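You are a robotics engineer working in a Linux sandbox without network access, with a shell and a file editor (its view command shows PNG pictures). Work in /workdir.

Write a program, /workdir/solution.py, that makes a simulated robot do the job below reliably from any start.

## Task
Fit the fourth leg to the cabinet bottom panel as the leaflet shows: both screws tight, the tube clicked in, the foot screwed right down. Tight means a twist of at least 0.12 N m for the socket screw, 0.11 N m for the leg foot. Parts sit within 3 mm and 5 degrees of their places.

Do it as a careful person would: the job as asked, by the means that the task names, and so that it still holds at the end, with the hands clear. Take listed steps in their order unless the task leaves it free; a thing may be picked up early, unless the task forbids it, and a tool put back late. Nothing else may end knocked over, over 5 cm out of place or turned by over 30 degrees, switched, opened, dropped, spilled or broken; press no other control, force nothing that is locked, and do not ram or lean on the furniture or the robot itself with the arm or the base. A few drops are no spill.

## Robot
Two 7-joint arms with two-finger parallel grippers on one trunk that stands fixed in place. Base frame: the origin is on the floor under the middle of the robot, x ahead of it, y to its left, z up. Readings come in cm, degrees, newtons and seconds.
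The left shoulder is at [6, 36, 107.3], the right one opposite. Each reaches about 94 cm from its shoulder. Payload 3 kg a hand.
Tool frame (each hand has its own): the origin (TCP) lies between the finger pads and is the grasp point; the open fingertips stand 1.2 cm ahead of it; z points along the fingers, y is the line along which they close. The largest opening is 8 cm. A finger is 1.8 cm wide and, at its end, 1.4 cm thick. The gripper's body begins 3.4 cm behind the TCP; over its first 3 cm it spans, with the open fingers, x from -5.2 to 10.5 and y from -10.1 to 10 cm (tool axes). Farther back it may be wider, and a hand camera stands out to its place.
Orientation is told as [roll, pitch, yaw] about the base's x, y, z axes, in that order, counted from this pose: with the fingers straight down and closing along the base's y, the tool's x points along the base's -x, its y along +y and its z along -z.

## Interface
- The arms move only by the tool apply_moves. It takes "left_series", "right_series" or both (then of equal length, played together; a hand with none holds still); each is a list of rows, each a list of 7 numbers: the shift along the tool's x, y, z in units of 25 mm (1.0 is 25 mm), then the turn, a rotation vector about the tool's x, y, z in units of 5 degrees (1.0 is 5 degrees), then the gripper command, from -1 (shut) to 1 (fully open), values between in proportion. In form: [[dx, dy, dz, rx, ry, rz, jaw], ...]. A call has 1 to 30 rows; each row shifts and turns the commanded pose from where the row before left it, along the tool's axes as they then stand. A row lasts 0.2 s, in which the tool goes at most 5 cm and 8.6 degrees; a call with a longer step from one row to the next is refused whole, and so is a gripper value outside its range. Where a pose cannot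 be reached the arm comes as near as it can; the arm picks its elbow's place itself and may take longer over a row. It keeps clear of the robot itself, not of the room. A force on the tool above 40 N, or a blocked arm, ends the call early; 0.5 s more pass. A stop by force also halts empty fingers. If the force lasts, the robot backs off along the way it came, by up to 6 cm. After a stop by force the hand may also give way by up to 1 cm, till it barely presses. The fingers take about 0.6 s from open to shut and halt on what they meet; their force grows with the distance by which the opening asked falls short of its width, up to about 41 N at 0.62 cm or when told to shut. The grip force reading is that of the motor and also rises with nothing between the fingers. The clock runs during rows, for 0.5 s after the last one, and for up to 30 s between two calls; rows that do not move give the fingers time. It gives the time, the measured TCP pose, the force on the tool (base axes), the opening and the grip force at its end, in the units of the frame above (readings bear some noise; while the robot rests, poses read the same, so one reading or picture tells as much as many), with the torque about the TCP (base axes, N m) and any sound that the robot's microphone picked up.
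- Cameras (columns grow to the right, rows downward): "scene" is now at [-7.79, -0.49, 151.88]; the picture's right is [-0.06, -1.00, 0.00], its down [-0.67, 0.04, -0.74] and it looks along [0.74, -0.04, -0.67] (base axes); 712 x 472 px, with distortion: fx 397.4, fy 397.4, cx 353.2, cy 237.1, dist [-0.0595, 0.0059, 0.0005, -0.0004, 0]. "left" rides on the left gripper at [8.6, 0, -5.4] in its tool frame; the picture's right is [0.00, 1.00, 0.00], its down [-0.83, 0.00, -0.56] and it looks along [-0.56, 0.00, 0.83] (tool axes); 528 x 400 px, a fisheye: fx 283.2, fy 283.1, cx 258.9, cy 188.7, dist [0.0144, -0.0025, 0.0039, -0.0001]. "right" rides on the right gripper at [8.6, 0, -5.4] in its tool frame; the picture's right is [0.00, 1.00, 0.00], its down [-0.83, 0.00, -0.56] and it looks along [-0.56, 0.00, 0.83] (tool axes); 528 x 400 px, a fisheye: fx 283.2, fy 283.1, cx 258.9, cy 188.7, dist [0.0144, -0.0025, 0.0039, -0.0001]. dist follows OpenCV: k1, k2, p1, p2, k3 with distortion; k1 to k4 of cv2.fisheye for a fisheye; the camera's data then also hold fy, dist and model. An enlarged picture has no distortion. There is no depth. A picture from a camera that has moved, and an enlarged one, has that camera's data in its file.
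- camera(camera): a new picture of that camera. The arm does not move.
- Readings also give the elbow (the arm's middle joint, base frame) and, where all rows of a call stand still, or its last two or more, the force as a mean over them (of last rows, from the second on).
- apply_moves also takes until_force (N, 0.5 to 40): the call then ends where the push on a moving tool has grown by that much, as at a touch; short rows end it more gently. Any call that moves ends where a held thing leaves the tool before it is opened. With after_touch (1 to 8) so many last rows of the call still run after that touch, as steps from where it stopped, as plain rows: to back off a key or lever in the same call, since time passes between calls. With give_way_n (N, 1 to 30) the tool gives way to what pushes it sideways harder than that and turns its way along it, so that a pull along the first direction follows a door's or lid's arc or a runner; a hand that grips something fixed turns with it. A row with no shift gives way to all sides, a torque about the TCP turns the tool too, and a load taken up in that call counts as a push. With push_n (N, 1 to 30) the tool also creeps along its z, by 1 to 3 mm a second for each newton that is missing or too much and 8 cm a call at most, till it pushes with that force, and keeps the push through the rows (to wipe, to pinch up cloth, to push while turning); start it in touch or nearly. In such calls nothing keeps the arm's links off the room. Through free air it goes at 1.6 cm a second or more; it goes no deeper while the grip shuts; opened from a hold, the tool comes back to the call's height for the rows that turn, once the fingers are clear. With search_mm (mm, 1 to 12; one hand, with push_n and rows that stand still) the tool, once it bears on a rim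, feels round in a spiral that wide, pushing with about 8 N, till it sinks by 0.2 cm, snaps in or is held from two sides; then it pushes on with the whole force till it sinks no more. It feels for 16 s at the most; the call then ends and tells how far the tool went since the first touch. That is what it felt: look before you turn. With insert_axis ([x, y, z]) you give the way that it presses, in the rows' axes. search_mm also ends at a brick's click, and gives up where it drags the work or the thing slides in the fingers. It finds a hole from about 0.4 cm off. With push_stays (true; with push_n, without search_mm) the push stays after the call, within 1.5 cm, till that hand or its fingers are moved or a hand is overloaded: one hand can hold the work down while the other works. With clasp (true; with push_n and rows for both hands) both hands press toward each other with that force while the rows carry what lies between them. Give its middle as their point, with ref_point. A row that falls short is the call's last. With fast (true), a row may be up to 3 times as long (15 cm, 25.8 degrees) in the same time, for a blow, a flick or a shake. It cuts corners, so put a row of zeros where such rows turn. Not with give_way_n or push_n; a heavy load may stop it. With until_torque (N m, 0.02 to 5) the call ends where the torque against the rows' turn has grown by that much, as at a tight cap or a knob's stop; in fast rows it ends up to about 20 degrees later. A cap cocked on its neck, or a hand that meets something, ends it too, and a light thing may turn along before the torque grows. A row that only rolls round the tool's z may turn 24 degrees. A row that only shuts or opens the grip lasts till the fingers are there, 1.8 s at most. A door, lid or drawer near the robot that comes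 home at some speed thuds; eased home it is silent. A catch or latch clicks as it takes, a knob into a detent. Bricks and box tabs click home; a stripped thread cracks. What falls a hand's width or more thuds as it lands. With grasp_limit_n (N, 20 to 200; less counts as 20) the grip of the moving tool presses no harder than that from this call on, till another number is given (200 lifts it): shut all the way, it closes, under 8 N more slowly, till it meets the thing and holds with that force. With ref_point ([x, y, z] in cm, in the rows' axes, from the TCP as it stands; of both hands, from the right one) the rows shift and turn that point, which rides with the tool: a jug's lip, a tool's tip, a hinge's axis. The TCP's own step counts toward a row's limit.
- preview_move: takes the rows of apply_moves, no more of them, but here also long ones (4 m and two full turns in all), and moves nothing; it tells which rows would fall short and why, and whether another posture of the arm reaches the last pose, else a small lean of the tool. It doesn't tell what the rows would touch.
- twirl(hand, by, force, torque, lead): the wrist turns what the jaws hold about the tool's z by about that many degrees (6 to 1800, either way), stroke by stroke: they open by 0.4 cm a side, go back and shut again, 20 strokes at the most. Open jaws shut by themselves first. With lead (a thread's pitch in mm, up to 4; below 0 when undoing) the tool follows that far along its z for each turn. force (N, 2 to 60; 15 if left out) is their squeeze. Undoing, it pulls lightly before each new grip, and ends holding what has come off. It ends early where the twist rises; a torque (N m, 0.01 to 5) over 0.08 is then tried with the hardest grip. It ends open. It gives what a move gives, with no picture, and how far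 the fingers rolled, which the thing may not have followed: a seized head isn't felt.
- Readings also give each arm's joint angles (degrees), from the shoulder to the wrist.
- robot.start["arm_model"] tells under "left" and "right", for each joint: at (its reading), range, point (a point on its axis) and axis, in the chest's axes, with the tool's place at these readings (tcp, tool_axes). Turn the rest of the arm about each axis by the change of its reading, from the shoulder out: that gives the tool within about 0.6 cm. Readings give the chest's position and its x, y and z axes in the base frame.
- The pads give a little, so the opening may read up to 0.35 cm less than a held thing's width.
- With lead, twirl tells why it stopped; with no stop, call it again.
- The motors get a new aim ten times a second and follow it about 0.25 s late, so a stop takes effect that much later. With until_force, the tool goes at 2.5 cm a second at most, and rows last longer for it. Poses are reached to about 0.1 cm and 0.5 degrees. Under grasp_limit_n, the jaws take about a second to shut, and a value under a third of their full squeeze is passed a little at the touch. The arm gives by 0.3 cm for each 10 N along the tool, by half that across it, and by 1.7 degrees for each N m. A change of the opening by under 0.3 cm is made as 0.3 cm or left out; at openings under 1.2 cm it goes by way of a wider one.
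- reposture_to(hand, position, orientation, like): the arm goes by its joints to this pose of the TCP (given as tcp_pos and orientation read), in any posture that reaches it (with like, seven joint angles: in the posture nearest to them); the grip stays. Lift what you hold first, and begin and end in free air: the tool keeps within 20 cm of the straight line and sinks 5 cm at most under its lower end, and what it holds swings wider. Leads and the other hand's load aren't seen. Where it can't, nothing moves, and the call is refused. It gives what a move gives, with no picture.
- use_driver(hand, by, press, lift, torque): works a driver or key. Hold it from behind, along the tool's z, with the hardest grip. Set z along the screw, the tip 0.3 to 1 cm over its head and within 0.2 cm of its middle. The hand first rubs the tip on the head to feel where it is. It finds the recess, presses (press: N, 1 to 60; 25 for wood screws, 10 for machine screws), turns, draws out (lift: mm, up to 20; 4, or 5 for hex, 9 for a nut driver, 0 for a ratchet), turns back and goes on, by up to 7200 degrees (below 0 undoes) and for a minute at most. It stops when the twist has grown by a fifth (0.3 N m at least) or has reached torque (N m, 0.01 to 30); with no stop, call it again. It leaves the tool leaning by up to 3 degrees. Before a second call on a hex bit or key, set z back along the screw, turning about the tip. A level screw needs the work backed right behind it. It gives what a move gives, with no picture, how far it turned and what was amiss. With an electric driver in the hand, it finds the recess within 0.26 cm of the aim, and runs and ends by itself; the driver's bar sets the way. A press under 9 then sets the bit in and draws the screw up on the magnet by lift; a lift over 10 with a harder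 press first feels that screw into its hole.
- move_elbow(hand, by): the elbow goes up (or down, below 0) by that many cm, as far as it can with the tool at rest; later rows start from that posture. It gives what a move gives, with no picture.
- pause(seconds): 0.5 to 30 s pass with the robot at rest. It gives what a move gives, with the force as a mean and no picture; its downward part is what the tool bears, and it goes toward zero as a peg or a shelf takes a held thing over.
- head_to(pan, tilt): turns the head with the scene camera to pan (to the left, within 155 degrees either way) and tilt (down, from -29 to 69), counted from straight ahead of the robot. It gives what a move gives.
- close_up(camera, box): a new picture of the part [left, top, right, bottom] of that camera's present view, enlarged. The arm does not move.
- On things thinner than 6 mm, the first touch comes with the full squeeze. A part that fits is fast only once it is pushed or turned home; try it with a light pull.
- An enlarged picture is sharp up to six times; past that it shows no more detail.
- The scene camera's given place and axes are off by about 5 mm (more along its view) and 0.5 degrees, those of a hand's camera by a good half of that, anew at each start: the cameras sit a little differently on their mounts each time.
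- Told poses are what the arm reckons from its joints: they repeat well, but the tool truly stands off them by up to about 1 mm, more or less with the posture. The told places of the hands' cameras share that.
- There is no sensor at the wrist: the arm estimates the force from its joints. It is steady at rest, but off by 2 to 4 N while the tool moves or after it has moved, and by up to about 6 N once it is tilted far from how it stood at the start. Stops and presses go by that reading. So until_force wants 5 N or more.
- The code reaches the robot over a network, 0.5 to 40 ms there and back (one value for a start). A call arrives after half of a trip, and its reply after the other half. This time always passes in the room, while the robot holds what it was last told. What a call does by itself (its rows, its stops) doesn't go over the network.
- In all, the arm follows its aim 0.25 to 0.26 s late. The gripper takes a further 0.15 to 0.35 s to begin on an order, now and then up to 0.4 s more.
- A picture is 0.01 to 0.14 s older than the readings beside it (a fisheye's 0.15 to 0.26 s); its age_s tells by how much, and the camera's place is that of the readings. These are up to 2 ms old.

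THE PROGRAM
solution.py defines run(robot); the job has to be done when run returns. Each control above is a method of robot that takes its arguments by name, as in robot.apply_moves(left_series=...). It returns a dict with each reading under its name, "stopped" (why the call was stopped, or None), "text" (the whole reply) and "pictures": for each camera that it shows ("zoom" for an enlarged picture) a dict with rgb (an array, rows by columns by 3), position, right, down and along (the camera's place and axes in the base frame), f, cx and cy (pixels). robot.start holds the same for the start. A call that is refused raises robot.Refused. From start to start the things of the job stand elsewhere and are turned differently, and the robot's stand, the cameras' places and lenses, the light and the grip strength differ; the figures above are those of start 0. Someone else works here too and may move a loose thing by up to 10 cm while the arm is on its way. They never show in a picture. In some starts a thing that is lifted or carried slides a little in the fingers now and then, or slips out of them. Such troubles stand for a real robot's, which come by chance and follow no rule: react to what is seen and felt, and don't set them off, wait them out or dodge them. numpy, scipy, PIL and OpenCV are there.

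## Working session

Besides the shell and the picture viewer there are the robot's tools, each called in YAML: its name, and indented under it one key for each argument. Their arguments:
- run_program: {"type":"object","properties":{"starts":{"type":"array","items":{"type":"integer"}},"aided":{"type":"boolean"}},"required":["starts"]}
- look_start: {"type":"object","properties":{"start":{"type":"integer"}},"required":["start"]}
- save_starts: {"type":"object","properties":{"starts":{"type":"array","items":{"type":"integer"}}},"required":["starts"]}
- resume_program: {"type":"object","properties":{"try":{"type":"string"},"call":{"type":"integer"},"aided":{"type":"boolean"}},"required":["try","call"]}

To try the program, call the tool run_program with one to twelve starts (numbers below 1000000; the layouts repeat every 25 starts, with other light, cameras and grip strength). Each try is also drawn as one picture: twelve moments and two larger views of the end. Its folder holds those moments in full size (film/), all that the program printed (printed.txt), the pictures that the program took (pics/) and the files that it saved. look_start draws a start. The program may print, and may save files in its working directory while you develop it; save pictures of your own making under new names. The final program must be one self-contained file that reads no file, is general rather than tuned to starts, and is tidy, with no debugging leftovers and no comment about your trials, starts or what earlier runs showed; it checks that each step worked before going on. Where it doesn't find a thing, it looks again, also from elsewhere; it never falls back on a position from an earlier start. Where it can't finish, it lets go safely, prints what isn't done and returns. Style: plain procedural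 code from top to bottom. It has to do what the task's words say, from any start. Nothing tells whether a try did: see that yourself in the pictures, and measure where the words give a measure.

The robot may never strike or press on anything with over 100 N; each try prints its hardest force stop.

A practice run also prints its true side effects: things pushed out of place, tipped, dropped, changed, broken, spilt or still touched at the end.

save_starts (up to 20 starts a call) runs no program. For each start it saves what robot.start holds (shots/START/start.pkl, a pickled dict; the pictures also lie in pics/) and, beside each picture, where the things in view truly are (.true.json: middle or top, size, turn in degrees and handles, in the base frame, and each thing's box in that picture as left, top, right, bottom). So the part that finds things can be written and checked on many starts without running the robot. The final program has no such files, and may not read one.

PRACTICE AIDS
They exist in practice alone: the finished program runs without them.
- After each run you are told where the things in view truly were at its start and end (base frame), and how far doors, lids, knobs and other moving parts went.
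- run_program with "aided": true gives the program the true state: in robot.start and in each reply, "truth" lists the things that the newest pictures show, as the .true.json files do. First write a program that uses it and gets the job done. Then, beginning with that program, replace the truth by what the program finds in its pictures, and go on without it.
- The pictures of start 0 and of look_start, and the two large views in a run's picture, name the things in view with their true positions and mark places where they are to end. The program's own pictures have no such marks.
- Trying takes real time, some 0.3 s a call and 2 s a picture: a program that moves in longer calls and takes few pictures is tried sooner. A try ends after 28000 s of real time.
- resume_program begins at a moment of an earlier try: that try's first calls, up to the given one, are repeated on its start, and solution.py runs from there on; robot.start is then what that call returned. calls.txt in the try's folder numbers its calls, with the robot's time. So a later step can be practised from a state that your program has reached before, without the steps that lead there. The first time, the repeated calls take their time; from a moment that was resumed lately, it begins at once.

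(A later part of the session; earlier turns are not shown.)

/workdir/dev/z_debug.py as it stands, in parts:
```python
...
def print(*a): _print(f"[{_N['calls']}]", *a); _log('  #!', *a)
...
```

View /workdir/my/a.png

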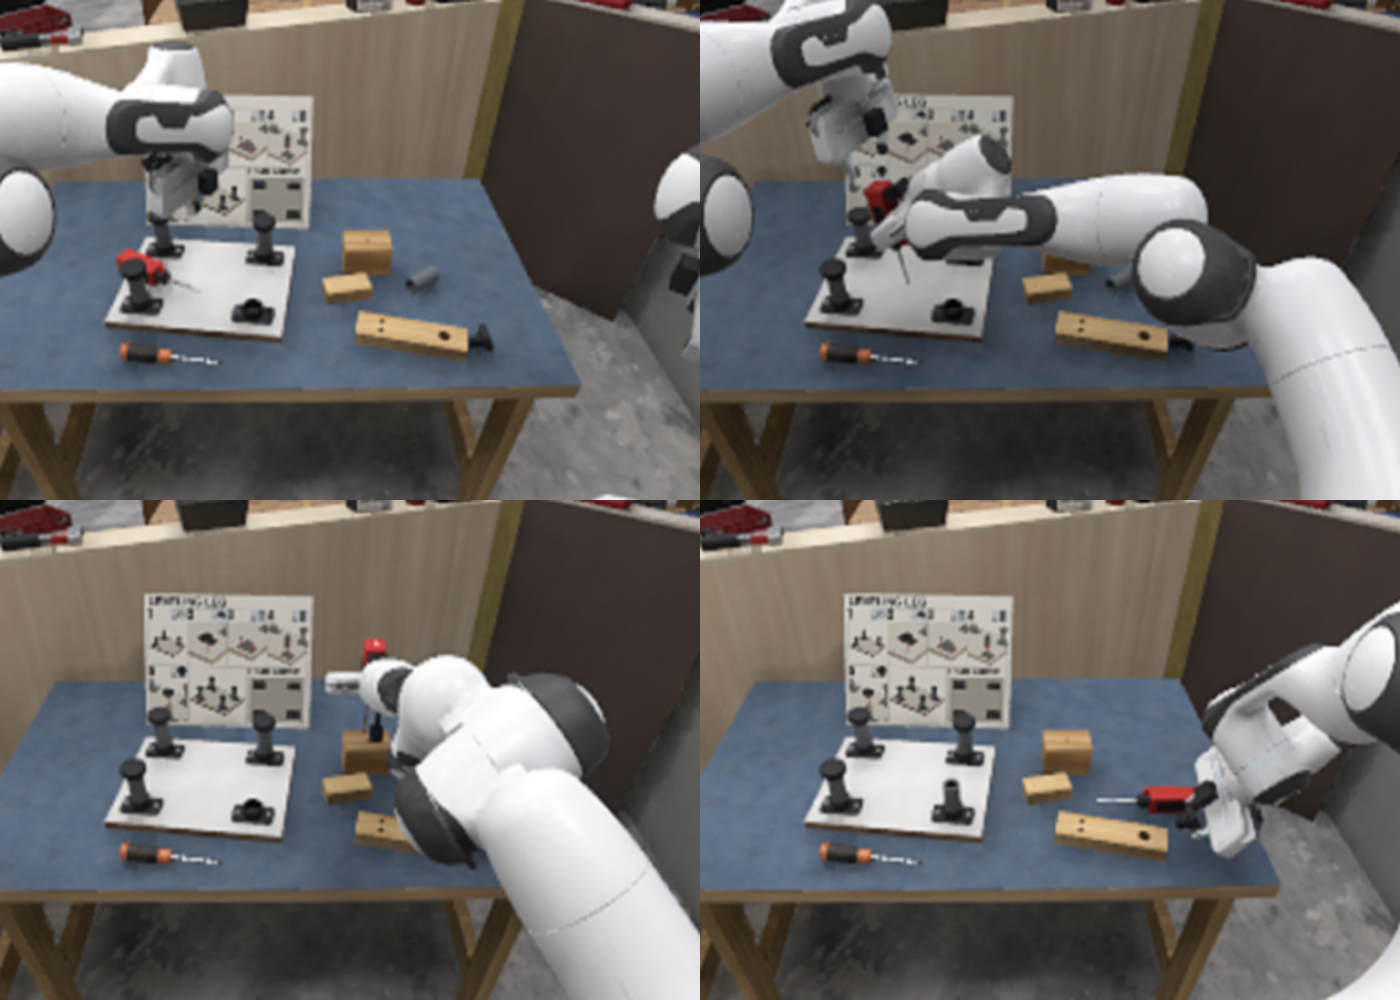

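View /workdir/my/b.png

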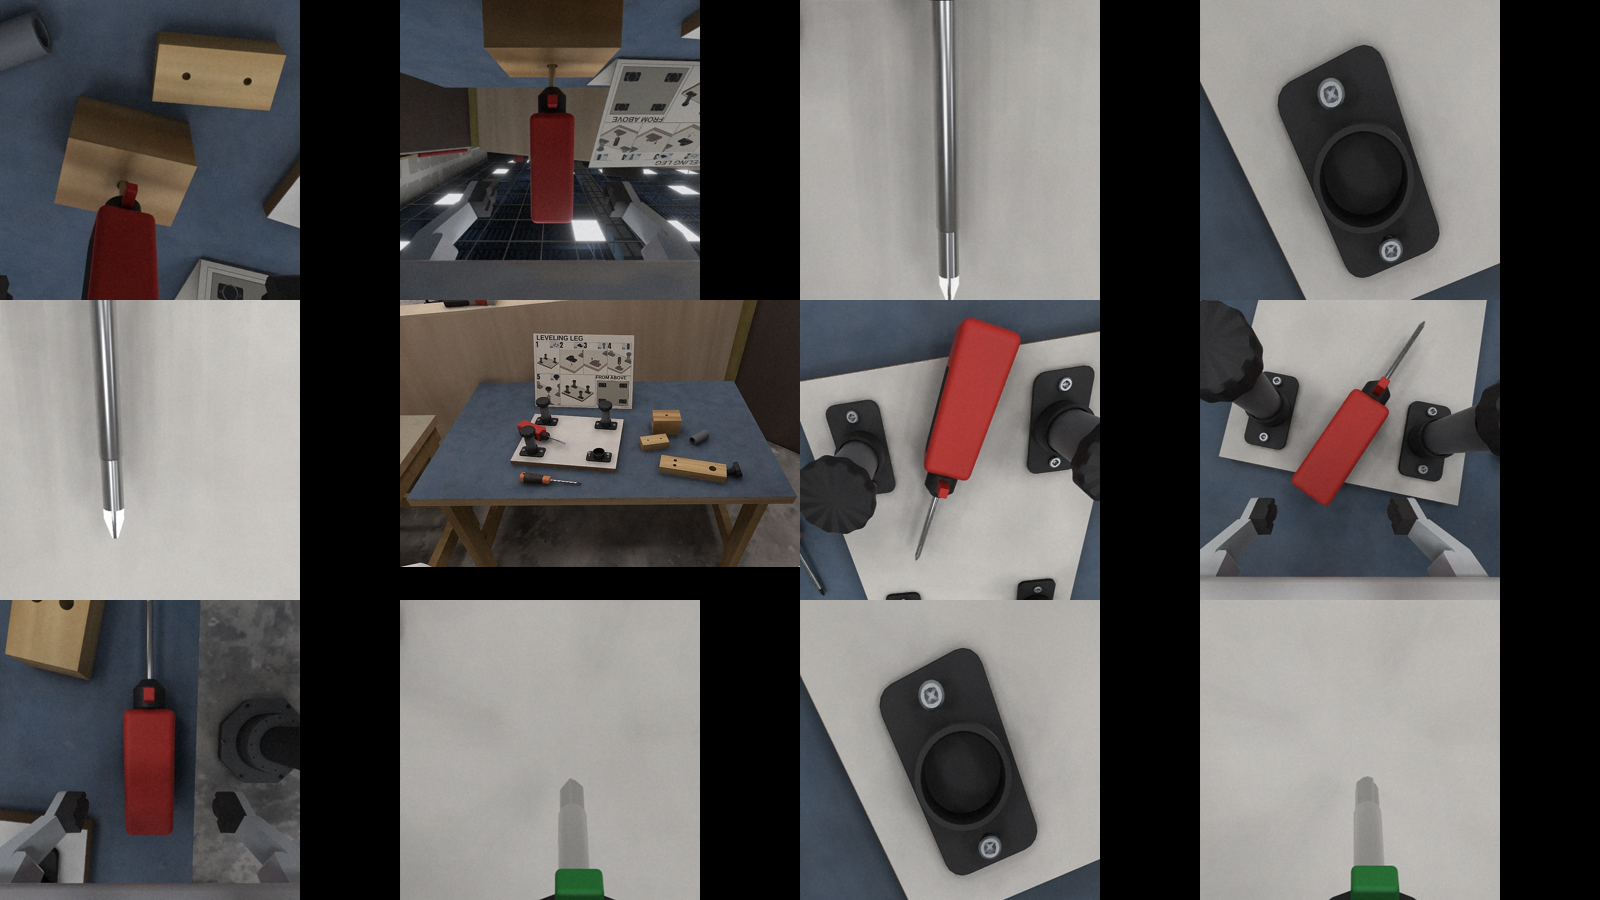

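```bash
cd /workdir && cat src/d_looking.py
```

```text
# ---------------------------------------------------------------- looking

LENSES = {}                                   # a full picture of each camera
MOUNTS = {}                                   # the told pose of each hand camera in its tool frame
FAULTS = {'scene': LEVEL, 'left': LEVEL, 'right': LEVEL}  # each camera's true pose, seen from its told one
SLIDE = 2.1                                   # how far a load is taken to slide down in the fingers at the most


def around(points, margin):
    """The corners of boxes about the points."""
    corners = np.array(list(itertools.product((-1, 1), repeat=3))) * margin
    return (np.atleast_2d(points)[:, None] + corners).reshape(-1, 3)


def look(camera, points):
    """An enlarged picture that shows the points, with the hand's own fingers and load marked as hidden."""
    lens = LENSES[camera]
    if camera == 'scene':
        local = apply(inv(camera_pose(lens) @ FAULTS[camera]), points)
        flat = local[:, :2] / local[:, 2:]
    else:
        command('pause', seconds=0.5)
        local = apply(inv(tool(camera) @ MOUNTS[camera]), points)
        side = norm(local[:, :2], axis=1, keepdims=True) + 1e-6
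        flat = local[:, :2] / side * np.arctan2(side, local[:, 2:])
    pixels = flat * lens['f'] + [lens['cx'], lens['cy']]
    size = np.array(lens['rgb'].shape[1::-1])
    low = np.clip(pixels.min(0), 0, size - 60)
    high = np.clip(pixels.max(0), low + 60, size)
    view = make_view(command('close_up', camera=camera, box=[int(edge) for edge in (*low, *high)])['pictures']['zoom'])
    if camera != 'scene':
        view['pose'][:3, 3] = (tool(camera) @ MOUNTS[camera])[:3, 3]
    view['pose'] = view['pose'] @ FAULTS[camera]
    if camera != 'scene':
        margin = int(0.12 * pixels_per_cm(view, tool(camera)[:3, 3]))
        view['fingers'] = view['hidden'] = silhouette(view, fingers(width(camera)), tool(camera) @ shift(z=-0.3), margin)
        if camera in HELD:
            name, in_hand = HELD[camera]
            view['hidden'] = view['fingers'] | silhouette(view, SHAPES[name], tool(camera) @ in_hand, margin)
    return view


def loose(names):
    """Those of the things that should be lying somewhere on the table."""
    return [name for name in names if name not in DONE and all(name != load[0] for load in HELD.values())]


def missing(name):
    return f'the {name} is not where it was'


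def survey():
    """Find everything with the head camera. What still is where it was known to be keeps its pose."""
    for hand in SIDE:
        park(hand)
    left, right = EDGES.get('left', 66), EDGES.get('right', -60)
    corners = [(53, min(left, 75), TABLE), (53, max(right, -65), TABLE), (95, 0, TABLE + 24)]
    view = look('scene', np.array(corners))
    evidence = table_evidence(view)
    for name in [name for name in THINGS if name in PLACES]:
        pose, share = refine_standing(view, evidence, name, PLACES[name])
        # The head camera is less exact toward the sides of its picture.
        tolerance = max(2, abs(pose[1, 3]) / 20)
        if share > 0.45 and gaps(outline(coloured(name), pose), SHAPES[name], PLACES[name]).max() < tolerance:
            explain(view, evidence, name, pose)
        else:
            del PLACES[name]
    for names in SEARCH_ORDER:
        # What the head camera has twice mistaken is left to the hands' cameras.
        sought = [name for name in loose(names) if name not in PLACES and TROUBLES.count(missing(name)) < 2]
        for name, pose in seek(view, evidence, sought, 0.25).items():
            PLACES[name] = pose
            explain(view, evidence, name, pose)


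def notice(view, sought=None):
    """Correct the poses of the things that a hand camera's picture shows. Gives the names of those seen."""
    evidence = table_evidence(view)
    seen = []
    for name in [name for name in THINGS if name in PLACES]:
        known = PLACES[name]
        points = apply(known, np.vstack([part['inner'] for part in coloured(name)]))
        shown = in_picture(view, points).mean()
        steep = angle_between(view['pose'][:3, 3] - points.mean(0), Z) < 63
        judged = shown > 0.45 and (name == sought or steep and name not in ('panel', 'driver'))
        if judged:
            fits = [refine_standing(view, evidence, name, known)]
            doubted = name == sought and (LET_GO[name] or name == 'socket' and TROUBLES) and name != 'panel'
            if (name in ('foot', 'tube') or doubted) and shown > 0.9:
                other = search(view, evidence, name, possible_rests(name, middle(SHAPES[name], known)))
                if other[1] > 0.4:
                    fits.append(other)
            scores = [merit(view, evidence, name, pose) for pose, _ in fits]
            pose, share = fits[-1] if scores[-1] > 1.03 * scores[0] else fits[0]
            # Some things fit their shapes less well, and so does one that was missed before but is found there again.
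            if share > (0.45 if name in ('tube', 'driver', 'tool block') else 0.6) - 0.07 * TROUBLES.count(missing(name)):
                PLACES[name] = pose @ turn(X, 180) if name == 'tube' and pose[:3, 2] @ known[:3, 2] < 0 else pose
                seen.append(name)
                if name == sought == 'foot':
                    FOOT_VIEWS.append((view, evidence['black'].copy(), pose[:3, 3]))
        if shown > 0 and (name in seen or not judged):
            explain(view, evidence, name, PLACES[name])
    return seen, evidence


def sight(hand, name):
    """Look at the thing from where the hand is. It is trouble if it is gone or has been moved."""
    before = middle(SHAPES[name], PLACES[name])
    view = look(hand, around(outline(SHAPES[name], PLACES[name]), [5, 5, 0]))
    seen, evidence = notice(view, name)
    if name not in seen:
        del PLACES[name]
        raise Trouble(missing(name))
    if norm(middle(SHAPES[name], PLACES[name]) - before) > 4.5:
        raise Trouble(f'the {name} has been moved')
    return view, evidence


def view_poses(point, spot, yaws=range(0, 360, 15), leans=(0, -15, 15, -30, 30)):
    """Tool poses, with costs, that have the point at the given spot of the tool frame."""
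    return [(abs(lean) / 8, pointing(point, yaw, lean) @ shift(*-np.array(spot, float))) for yaw in yaws for lean in leans]


def go_to_any(hand, options, ignore=()):
    """Go to the best of the poses. Gives that pose."""
    opening, load = max(OPENING[hand], width(hand)), HELD.get(hand)
    options = [(cost + detour(hand, pose), pose) for cost, pose in options]
    ranked = best_first(options, lambda pose: strain(hand, [pose], opening, load, ignore))
    for _, pose in itertools.islice(ranked, 8):
        if travel(hand, pose):
            return pose
    raise Trouble(f'the {hand} hand finds no place to go to')


def inspect(name):
    """Look down on the thing with the nearer hand's camera, which tells better how it lies."""
    point = middle(SHAPES[name], PLACES[name])
    hand = 'right' if point[1] < 5 else 'left'
    park(OTHER[hand])
    go_to_any(hand, view_poses(point, (0, 0, 18 if name == 'driver' else 12)))
    sight(hand, name)


def seek_from_above(name):
    """Search for the thing with the hands' cameras. What may have been taken for it is searched for anew as well."""
    PLACES.pop(name, None)
    alike = loose(next(names for names in SEARCH_ORDER if name in names))
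    for hand, y in (('right', -8), ('right', -32), ('left', 14), ('left', 42)):
        if name not in PLACES and hand not in HELD:
            park(OTHER[hand])
            spot = np.array([78, y, TABLE])
            go_to_any(hand, view_poses(spot, (-6, 0, 28), yaws=(0,), leans=(0, 15)))
            view = look(hand, around(spot, [22, 20, 0]))
            sought = [other for other in alike if other not in PLACES or in_picture(view, PLACES[other][:3, 3])]
            for other in sought:
                PLACES.pop(other, None)
            PLACES.update(seek(view, notice(view)[1], sought, 0.4))


def ensure_known(name, doubted=False):
    """Find a thing whose place is not known: with the head camera, then from above. One in doubt is sought from above."""
    if name not in PLACES and not doubted:
        survey()
    if name not in PLACES or doubted:
        seek_from_above(name)
    if name not in PLACES:
        raise Trouble(f'the {name} is not to be found')


def sight_holes():
    """Measure the seat's holes from where the left hand is. Gives the picture and the holes' pixels."""
    view = look('left', around(seat()[:3, 3], [6.5, 6.5, 0]))
    found = find_holes(view, seat())
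    if not found:
        del PLACES['panel']
        raise Trouble('the holes for the socket are not where they were')
    PLACES['panel'] = found[0] @ inv(SEAT)
    return view, found[1]


def sight_leg(hand, name):
    """Measure the fitted leg that the hand is over, and shift the panel's known pose to suit."""
    panel = PLACES.pop(name)
    parts = min((leg(x, y, PANEL_TOP) for x, y in FITTED), key=lambda parts: norm(middle(parts, panel) - tool(hand)[:3, 3]))
    view = look(hand, around(outline(parts, panel), [3, 3, 0]))
    evidence = colour_evidence(view, silhouette(view, SHAPES[name][1:2], panel) & ~silhouette(view, parts, panel, 20))
    pose, share = refine(view, evidence, parts[-1:], lambda values: shift(*values) @ panel, (0.6, 0.6))
    if share < 0.6 or distance(pose, panel) > 3:
        raise Trouble(missing(name))
    PLACES[name] = pose


def align_head_camera():
    """Measure the seat, and shift all that the head camera has found by the error that it made there."""
    park('right')
    rough = seat()[:3, 3]
    go_to_any('left', [(cost + angle_between((pose @ MOUNTS['left'])[:3, 2], -Z) / 6, pose)
                       for cost, pose in view_poses(rough, (0, 0, 19))])
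    sight_holes()
    error = shift(*seat()[:3, 3] - rough)
    PLACES.update({name: error @ pose for name, pose in PLACES.items() if name != 'panel'})
    EDGES.update(near=EDGES['near'] + error[0, 3], left=EDGES['left'] + error[1, 3], right=EDGES['right'] + error[1, 3])
    FAULTS['scene'] = inv(camera_pose(LENSES['scene'])) @ error @ camera_pose(LENSES['scene']) @ FAULTS['scene']


def calibrate_hand_camera():
    """Find how the left camera truly sits, from four views of the seat's holes."""
    park('right')
    point = seat()[:3, 3]

    def stations(yaw):
        return [pointing(point, yaw + half_turn) @ shift(*-np.array(spot))
                for half_turn, spot in ((0, (2, 4, 17)), (0, (0, 0, 5)), (-180, (0, 0, 5)), (-180, (2, 4, 17)))]

    options = [(0, stations(yaw)) for yaw in range(0, 360, 10)]
    options = [(detour('left', poses[0]), poses) for _, poses in options]
    _, poses = next(best_first(options, lambda poses: strain('left', poses, 8)), (0, []))
    shots = []
    for pose in poses:
        go('left', pose)
        shots.append(sight_holes())
    if not shots:
        raise Trouble('the seat cannot be seen from all sides')

    def residuals(values):
        fault = shift(*values[:3]) @ turn(values[3:6])
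        holes = apply(shift(*values[6:9]) @ seat() @ turn(Z, values[9]), PEG_HOLES + SCREW_HOLES)
        misses = [back_project(dict(view, pose=view['pose'] @ fault), pixels, holes[0, 2]) - holes for view, pixels in shots]
        return np.r_[np.ravel(misses) / 0.015, values[:3] / (0.3, 0.3, 0.6), values[3:6] / 0.4, values[8] / 0.04]

    fit = least_squares(residuals, np.zeros(10))
    if np.abs(fit.fun[:-7]).max() * 0.015 > 0.15:
        raise Trouble('the panel moved while it was measured')
    FAULTS['left'] = FAULTS['left'] @ shift(*fit.x[:3]) @ turn(fit.x[3:6])
    PLACES['panel'] = shift(*fit.x[6:9]) @ seat() @ turn(Z, fit.x[9]) @ inv(SEAT)


def sight_seat(yaws=range(0, 360, 15)):
    """Look past the left hand's load at the seat, and measure the holes or the socket there."""
    load = HELD.get('left')
    depth = max(11, outline(SHAPES[load[0]], load[1])[:, 2].max() + (TUBE_TOP + 3 if 'tube' in DONE else 6)) if load else 11
    go_to_any('left', view_poses(seat()[:3, 3], (5, 0, depth), yaws, (0, 15)))
    if 'socket' not in DONE:
        return sight_holes()[0]
    view = look('left', around(outline(SHAPES['socket'], seat()), [1.2, 1.2, 0]))
    pose, share = fit_socket(view, seat())
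    if share < 0.5:
        del PLACES['panel']
        raise Trouble('the socket is not where it was')
    PLACES['panel'] = pose @ inv(SEAT)
    return view


def fit_socket(view, expected):
    if 'tube' in DONE:
        view = dict(view, hidden=view['hidden'] | silhouette(view, leg()[2:3], expected, 12))
    return fit_outline(view, SHAPES['socket'], slid(expected), (0.5, 0.5, 5), (1.2, 0.5, 0.2, 0.1))


def feel_length():
    """Touch the panel with the driver's tip, which shows if the driver has slid along in the fingers."""
    above, in_hand = tool('left'), HELD['left'][1]
    height = (above @ in_hand)[2, 3] - seat()[2, 3]
    slide = (touch_down('left', height + 2.5) @ in_hand)[2, 3] - seat()[2, 3]
    if 0.3 < abs(slide) < SLIDE + 0.5:
        HELD['left'] = 'driver', in_hand @ shift(z=-slide)
    move('left', above)


def show_load(margin):
    """Hold the left hand's load over the white panel. Gives a picture of its end."""
    name, in_hand = HELD['left']
    points = outline(SHAPES[name], in_hand)
    tip = np.array([0, 0, points[:, 2].max()])
    slide = SLIDE * (name != 'screw')
    sight_line = tip - MOUNTS['left'][:3, 3]
    options = [(cost + height / 6 + norm(spot) / 8, pose)
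               for spot in ((0, 0), (2, -4), (-2, -4), (3, 0), (-3, 0), (2, 4), (-2, 4)) for height in (2 + 0.7 * slide, 6, 9)
               for cost, pose in view_poses(apply(PLACES['panel'], (*spot, PANEL_TOP)),
                                            tip + sight_line * height / sight_line[2], range(0, 360, 30), (0, 15))]
    go_to_any('left', options)
    if name == 'driver':
        feel_length()
    points = points[points[:, 2] > tip[2] - 4.5]
    view = look('left', around(apply(tool('left'), np.vstack([points, points + slide * Z])), margin))
    view['hidden'] = view['fingers'] | silhouette(view, SHAPES['panel'][2:], PLACES['panel'], 8)
    return view


def measure_load():
    """See how the left hand's load sits in the fingers."""
    view = show_load(2.0 if HELD['left'][0] == 'driver' else 0.9)
    here, (name, in_hand) = tool('left'), HELD['left']

    def posed(slide):
        return lambda values: (here @ shift(*values[:3]) @ about(0.6 * Z, turn([*values[3:5], 0]))
                               @ shift(z=slide) @ in_hand @ turn(Z, values[5]))

    if name == 'driver':
        tip, contrast = find_tip(view, here @ in_hand)
        pivot = apply(here, -6 * Z)
        pose = about(pivot, swing(apply(here, in_hand[:3, 3]) - pivot, tip - pivot)) @ here @ in_hand
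        shown = contrast > 0.025
    else:
        spreads = (0.05, 0.06, 0.1, 15, 5, 5) if name == 'screw' else (0.25, 0.06, 0.4, 1, 7, 7)
        fits = [fit_outline(view, CLOSE_SHAPES[name], posed(slide), spreads, (0.8, 0.4, 0.2, 0.1))
                for slide in ([0] if name == 'screw' else np.linspace(0, SLIDE, 4))]
        pose, share = next(fit for fit in fits if fit[1] > max(share for _, share in fits) - 0.06)
        shown = share > 0.35
        if name == 'screw':
            # Its hole sets a slightly leaning screw straight, so the hand need not make up for all of the lean.
            lean = turn_vector(swing(pose[:3, 2], (here @ in_hand)[:3, 2]))
            pose = about(pose[:3, 3], turn(unit(lean), min(norm(lean) / 2, 2.5))) @ pose
    if not shown:
        raise Trouble(f'the {name} does not show in the fingers as it should')
    HELD['left'] = name, inv(here) @ pose


def sight_tool_block():
    """Look down on the tool block with the right camera. The driver stands in its middle."""
    park('left')
    go_to_any('right', view_poses(apply(PLACES['tool block'], 7 * Z), (-14, 0, 22), (0, 15, -15), (0, 15)))
    sight('right', 'tool block')
    block = PLACES['tool block']
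    PLACES['driver'] = shift(*block[:3, 3]) @ turn(Z, wrap(heading(block[:3, 0]), 90)) @ STANCES['driver'][0]


def check_driver(hand, name):
    """Seen from the side, the driver's distance is unsure, so this only checks that it is still there."""
    known = PLACES[name]
    sight(hand, name)
    if distance(PLACES[name], known) > 2:
        raise Trouble('the driver has been moved')
    PLACES[name] = known


def screws_in_block(view, evidence):
    """The poses of the screws that stand in their block. They may lean in their holes."""
    block = PLACES['screw block']
    evidence = {'steel': np.where(silhouette(view, SHAPES['screw block'][1:], block), evidence['steel'], -0.3)}
    shown = [rod('steel', 0.57, 0.8, 1.6)] + SHAPES['screw'][2:]
    fits = [refine(view, evidence, shown, lambda values: shift(*values[:2]) @ block @ shift(*stand)
                   @ about(0.3 * Z, turn([*values[2:], 0])), (0.06, 0.06, 12, 12), stiffness=0.01) for stand in SCREW_STANDS]
    return [pose for pose, share in fits if share > 0.5 and angle_between(pose[:3, 2], Z) < 32]


def sight_screw(hand, name):
    """Look at the screw block, and measure the screw that is nearest to the one aimed at.

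    A leaning screw is noted as upright over its tip, with y along its lean: fingers that close that way set it straight.
    """
    screws = screws_in_block(*sight(hand, 'screw block'))
    if not screws:
        raise BlockEmpty('there is no screw in the block')
    pose = min(screws, key=lambda pose: distance(pose, PLACES[name]))
    height, across = (0.2, pose[:3, 2]) if angle_between(pose[:3, 2], Z) > 6.5 else (1.8, tool(hand)[:3, 1])
    PLACES[name] = shift(*apply(pose, height * Z) - height * Z) @ turn(Z, heading(across) - 90)


def screw_in_hole(view, hole):
    """The pose of the screw in this hole of the socket, or None if there is none. Its steel shows against the black plate."""
    plate = silhouette(view, SHAPES['socket'][:1], seat()) & ~view['hidden']
    evidence = {'steel': above(view['light'], np.median(view['light'][plate]) + 0.45, 0.2) * plate}
    pose, share = refine(view, evidence, SHAPES['screw'][1:], lambda values: standing_screw(hole) @ shift(*values[:2])
                         @ about(0.4 * Z, turn([*values[2:], 0])), (0.04, 0.04, 10, 10), stiffness=0.01)
    return pose if share > 0 else None


def sight_fallen_screw(hand, name, least=0.0):
    """Correct the fallen screw's pose. Gives False if it does not show from where the hand is."""
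    point = middle(SHAPES[name], PLACES[name])
    pose, likeness = spot_screw(look(hand, around(point, [3.5, 3.5, 0])), point, least)
    if likeness > 0.22:
        PLACES[name] = pose
    return likeness > 0.22


def free_camera(point):
    """The hand to look at the point with, best the left one, whose camera is measured. The other hand makes way."""
    hand = 'left' if point[1] > 0 or stretch('left', pointing(point)) < REACH + 8 else 'right'
    park(OTHER[hand])
    return hand


def find_fallen_screw():
    """Look down from all sides where a screw or its block has left a hand, then farther off."""
    points = []
    for point in LET_GO['screw'][:-4:-1] + [PLACES['screw block'][:3, 3]] + LET_GO['screw block']:
        if all(norm((point - other)[:2]) > 6 for other in points):
            points.append(np.array([*point[:2], TABLE]))
    stations = [(point, yaw + 25 * repeats()) for yaw in (-120, 60, -30, 150) for point in points]
    stations += [(point + (x, y, 0), -90) for point in points
                 for x, y in ((0, 22), (0, -22), (-16, 10), (-16, -10), (12, 10), (12, -10))]
    for point, yaw in stations:
        PLACES.pop('screw', None)
        with contextlib.suppress(Trouble):
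            hand = free_camera(point)
            go_to_any(hand, view_poses(point, (0, 0, 20), range(yaw - 45, yaw + 46, 15), (0, 15, -15)))
            pose, likeness = spot_screw(look(hand, around(point, [15, 15, 0])), point, 0.21)
            if likeness > 0.2:
                point = middle(SHAPES['screw'], pose)
                hand = free_camera(point)
                go_to_any(hand, [(cost + depth / 3 - 6 * min(room(np.linspace(point, (aim @ MOUNTS[hand])[:3, 3], 15)[2:]), 1.2), aim)
                                 for depth in (9, 14) for cost, aim in view_poses(point, (3, 0, depth))])
                PLACES['screw'] = pose
                if pose[2, 2] > -0.5 and sight_fallen_screw(hand, 'screw') or sight_fallen_screw(hand, 'screw', 0.01):
                    LET_GO['screw'].append(point)
                    return
    raise Trouble('a screw is not to be found')


def sight_stand(stand):
    """Look past the left hand's load at a hole of the screw block. Gives the pose of a screw that stands in it."""
    mouth = apply(PLACES['screw block'], (*stand[:2], 3))
    go_to_any('left', view_poses(mouth, (6, 0, 9), leans=(0, 15)))
    spots = [centre for centre, _ in round_spots(look('left', around(mouth, [2, 2, 0])), mouth) if norm(centre - mouth) < 1.5]
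    if not spots:
        raise Trouble('the screw block is not where it was')
    return shift(*spots[0][:2], TABLE + stand[2])


def end_views(hand):
    """Tool poses, with costs, from which the camera has a free view of an end of the tube."""
    ends = [end for end in (PLACES['tube'], PLACES['tube'] @ turn(X, 180)) if end[2, 2] > -0.5]
    for end, azimuth, elevation, yaw in itertools.product(ends, (0, -25, 25), (40, 55, 68), range(0, 360, 30)):
        point = apply(end, [0, 0, TUBE_LENGTH / 2])
        bearing = heading(end[:3, 2] if end[2, 2] < 0.5 else SHOULDER[hand] - point) + azimuth
        way = (turn(Z, bearing) @ turn(Y, -elevation))[:3, 0]
        upright = pointing(point, yaw)
        aim = swing((upright @ MOUNTS[hand] @ turn(X, 10))[:3, 2], -way) @ upright
        aim[:3, 3] += point + 15 * way - (aim @ MOUNTS[hand])[:3, 3]
        space = room(point + np.outer(range(2, 15), way), ['tube'])
        if space > 1.4:
            yield abs(azimuth) / 20 + elevation / 8 + angle_between(aim[:3, 2], -Z) / 20 + 15 * max(1.8 - space, 0), aim


def face_tube():
    """Look at one end of the tube, and turn its known pose so that z points to the countersunk end."""
    for _ in range(3):
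        axis = PLACES['tube'][:3, 2]
        hand = 'right' if PLACES['tube'][1, 3] < 10 else 'left'
        park(OTHER[hand])
        go_to_any(hand, list(end_views(hand)))
        sight(hand, 'tube')
        if abs(PLACES['tube'][:3, 2] @ axis) > 0.9:
            break
    else:
        raise Trouble('the tube does not lie as it seemed')
    eye = (tool(hand) @ MOUNTS[hand])[:3, 3]
    pose = max((PLACES['tube'], PLACES['tube'] @ turn(X, 180)), key=lambda pose: pose[:3, 2] @ (eye - pose[:3, 3]))
    end = pose @ shift(z=TUBE_LENGTH / 2)
    view = look(hand, around(end[:3, 3], 1.9))
    countersunk = fit_tube_end(view, end, COUNTERSUNK_END) > fit_tube_end(view, end, CHAMFERED_END) - 0.06
    PLACES['tube'] = pose if countersunk else pose @ turn(X, 180)
```

```bash
cd /workdir && cat dev/build.py && cat dev/harness.py | head -150; for n in 223 305; do cat runs/081_start1042/pics/${n}_zoom.json | tr -d '\n ' | cut -c1-400; echo; done; grep -n "def find_tip" -A32 src/b_vision.py; grep -n "'driver'" src/a_shapes.py; grep -n "'tool block'" -A3 src/a_shapes.py
```

```text
"""build.py [last step count] [state pickle]  -> solution.py with harness;  build.py final -> clean"""
import sys,glob,base64,re,os
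src=''.join(open(f).read() for f in sorted(glob.glob('/workdir/src/[a-f]_*.py')))
a=sys.argv[1:]
if a!=['final']:
    res=None
    if len(a)>1: c,i=map(int,re.findall(r'\d+',os.path.basename(a[1]))); res=(c,i,base64.b64encode(open(a[1],'rb').read()).decode())
    src+=open('/workdir/dev/z_debug.py').read()+f"_LAST = {a[0] if a else 99}\n_RESUME = {res!r}\n"
compile(src,'s','exec'); open('/workdir/solution.py','w').write(src)
{"position":[83.2,28.67,104.53],"right":[0.8657,-0.5005,0.0003],"down":[-0.4143,-0.7161,0.5617],"along":[-0.2809,-0.4864,-0.8273],"f":1734.5,"cx":263.0,"cy":760.2,"age_s":0.167}

{"position":[83.04,28.63,104.5],"right":[0.8684,-0.4958,0.0004],"down":[-0.411,-0.7194,0.5601],"along":[-0.2774,-0.4865,-0.8285],"f":1755.4,"cx":263.0,"cy":769.5,"age_s":0.195}

260:def find_tip(view, pose):
261-    """Lay the outline of the driver's bit on its faint edges. Gives the tip's place and the mean contrast."""
262-    points, normals = rim_points(view, BIT, pose)
263-    shifts = grid((-1.6, 1.6), (-1.6, 1.6), 0.02) * pixels_per_cm(view, pose[:3, 3])
264-    spots = project(view, apply(pose, points)) + shifts[:, None]
265-    contrast = sample(view['light'], spots + 3 * normals) - sample(view['light'], spots - 3 * normals)
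266-    contrast = np.clip(contrast, -0.1, 0.1).mean(1)
267-    return back_project(view, project(view, pose[:3, 3]) + shifts[contrast.argmax()], pose[2, 3])[0], contrast.max()
268-
269-
270-def fit_tube_end(view, end, rings):
271-    """Lay the tube's flanks and the rings (radius, depth) of one end on the picture's edges. Gives their mean contrast."""
272-    eye = apply(inv(end), view['pose'][:3, 3])
273-    facing = np.arctan2(eye[1], eye[0])
274-    points, ways = [], []
275-    for (radius, depth), angle in itertools.product(rings, np.radians(np.arange(0, 360, 6))):
276-        if not depth or np.cos(angle) < -0.3:
277-            points.append([radius * np.cos(facing + angle), radius * np.sin(facing + angle), -depth])
278-            ways.append([-np.sin(facing + angle), np.cos(facing + angle), 0])
279-    for side, depth in itertools.product((-1, 1), np.arange(0.3, 2.3, 0.07)):
280-        angle = facing + side * np.arccos(min(1.7 / norm(eye[:2]), 1))
281-        points.append([1.7 * np.cos(angle), 1.7 * np.sin(angle), -depth])
282-        ways.append(Z)
283-    along = project(view, apply(end, np.add(points, 0.01 * np.array(ways)))) - project(view, apply(end, points))
284-    normals = along[:, ::-1] * [1, -1] / norm(along, axis=1, keepdims=True)
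285-    scale = pixels_per_cm(view, end[:3, 3])
286-
287-    def contrast(images, pixels, reach):
288-        light, warm = (sample(image, pixels + reach * normals) - sample(image, pixels - reach * normals) for image in images)
289-        return np.tanh(np.hypot(light, 2 * warm) / 0.15).mean(-1)
290-
291-    def pixels(values):
292-        return project(view, apply(shift(*view['pose'][:3, :3] @ values[:3]) @ end @ turn([*values[3:], 0], 10), points))
138:    'driver': [rod('any', 0.6, 0, 8), rod('any', 2.0, 8, 9), rod('black', 3.0, 9, 11),
167:    'driver': [shift(z=0.6), shift(x=-14, z=2.05) @ turn(Y, 90)],
140:    'tool block': board('wood', 'lit wood', 10.5, 7, 7),
141-    'parts block': board('wood', 'lit wood', 22, 6, 3),
142-    'screw block': board('wood', 'lit wood', 10, 5, 3),
143-    'screwdriver': [rod('any', 0.6, -15.7, -4.7), rod('orange', 2.5, -5.3, -3.3),
--
168:    'tool block': [LEVEL],
169-    'parts block': [LEVEL],
170-    'screw block': [LEVEL],
171-    'screwdriver': [shift(z=1.45) @ turn(Y, 85.7)],cat: dev/harness.py: No such file or directory
```

```bash
cd /workdir && python3 - <<'E'
from PIL import Image
import glob,os
S=Image.new('RGB',(1600,1200))
k=0
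for run,lo,hi in (('081_start1042',318,430),):
    for f in sorted(glob.glob(f'runs/{run}/pics/*_zoom.png')):
        n=int(os.path.basename(f)[:3])
        if lo<=n<=hi:
            i=Image.open(f); print(n,i.size); i.thumbnail((533,400)); S.paste(i,((k%3)*533,(k//3)*400)); k+=1
S.save('my/a.png')
E
sed -n 1,400p src/c_motion.py | grep -n "def command" -A45
```

```text
327 (528, 528)
334 (528, 528)
348 (528, 528)
387 (712, 475)
400 (712, 475)
418 (528, 528)
420 (528, 528)
424 (528, 528)
28:def command(name, **arguments):
29-    robot = READINGS['robot']
30-    try:
31-        reply = getattr(robot, name)(**arguments)
32-    except robot.Refused as refusal:
33-        raise Trouble(f'{name} was refused: {refusal}')
34-    READINGS.update(reply)
35-    CATCH.extend(sound for sound in reply.get('heard', '').split(', ') if sound in ('snap', 'pop'))
36-    return reply
37-
38-
39-def tube_clicked():
40-    return CATCH[-1:] == ['snap']
41-
42-
43-def tool(hand):
44-    pose = shift(*READINGS[f'{hand}_tcp_pos'])
45-    pose[:3, :3] = Rotation.from_euler('xyz', READINGS[f'{hand}_orientation'], degrees=True).as_matrix()
46-    return pose @ DOWN
47-
48-
49-def width(hand):
50-    return READINGS[f'{hand}_grip_width']
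51-
52-
53-def pointing(position, yaw=0.0, lean=0.0, roll=0.0):
54-    """A tool pose. With a lean above zero the camera's side goes down; a roll lowers one finger."""
55-    return shift(*position) @ turn(Z, yaw) @ turn(X, roll) @ turn(Y, -lean) @ DOWN
56-
57-
58-def fingers(opening):
59-    return [slab('any', length, thick, bottom, top, y=side * (opening + thick) / 2) for side in (-1, 1)
60-            for length, thick, bottom, top in ((1.3, 1.45, 0.8, FINGERTIP), (1.8, 1.45, -0.7, 0.8),
61-                                               (2.0, 2.0, -2, -0.7), (2.2, 2.6, -3.4, -2))]
62-
63-
64-@functools.lru_cache(None)
65-def hand_skin(opening):
66-    return skin(fingers(opening) + HAND_BODY)
67-
68-
69-@functools.lru_cache(None)
70-def thing_skin(name):
71-    return skin(SHAPES[name], 1.2)
72-
73-
```

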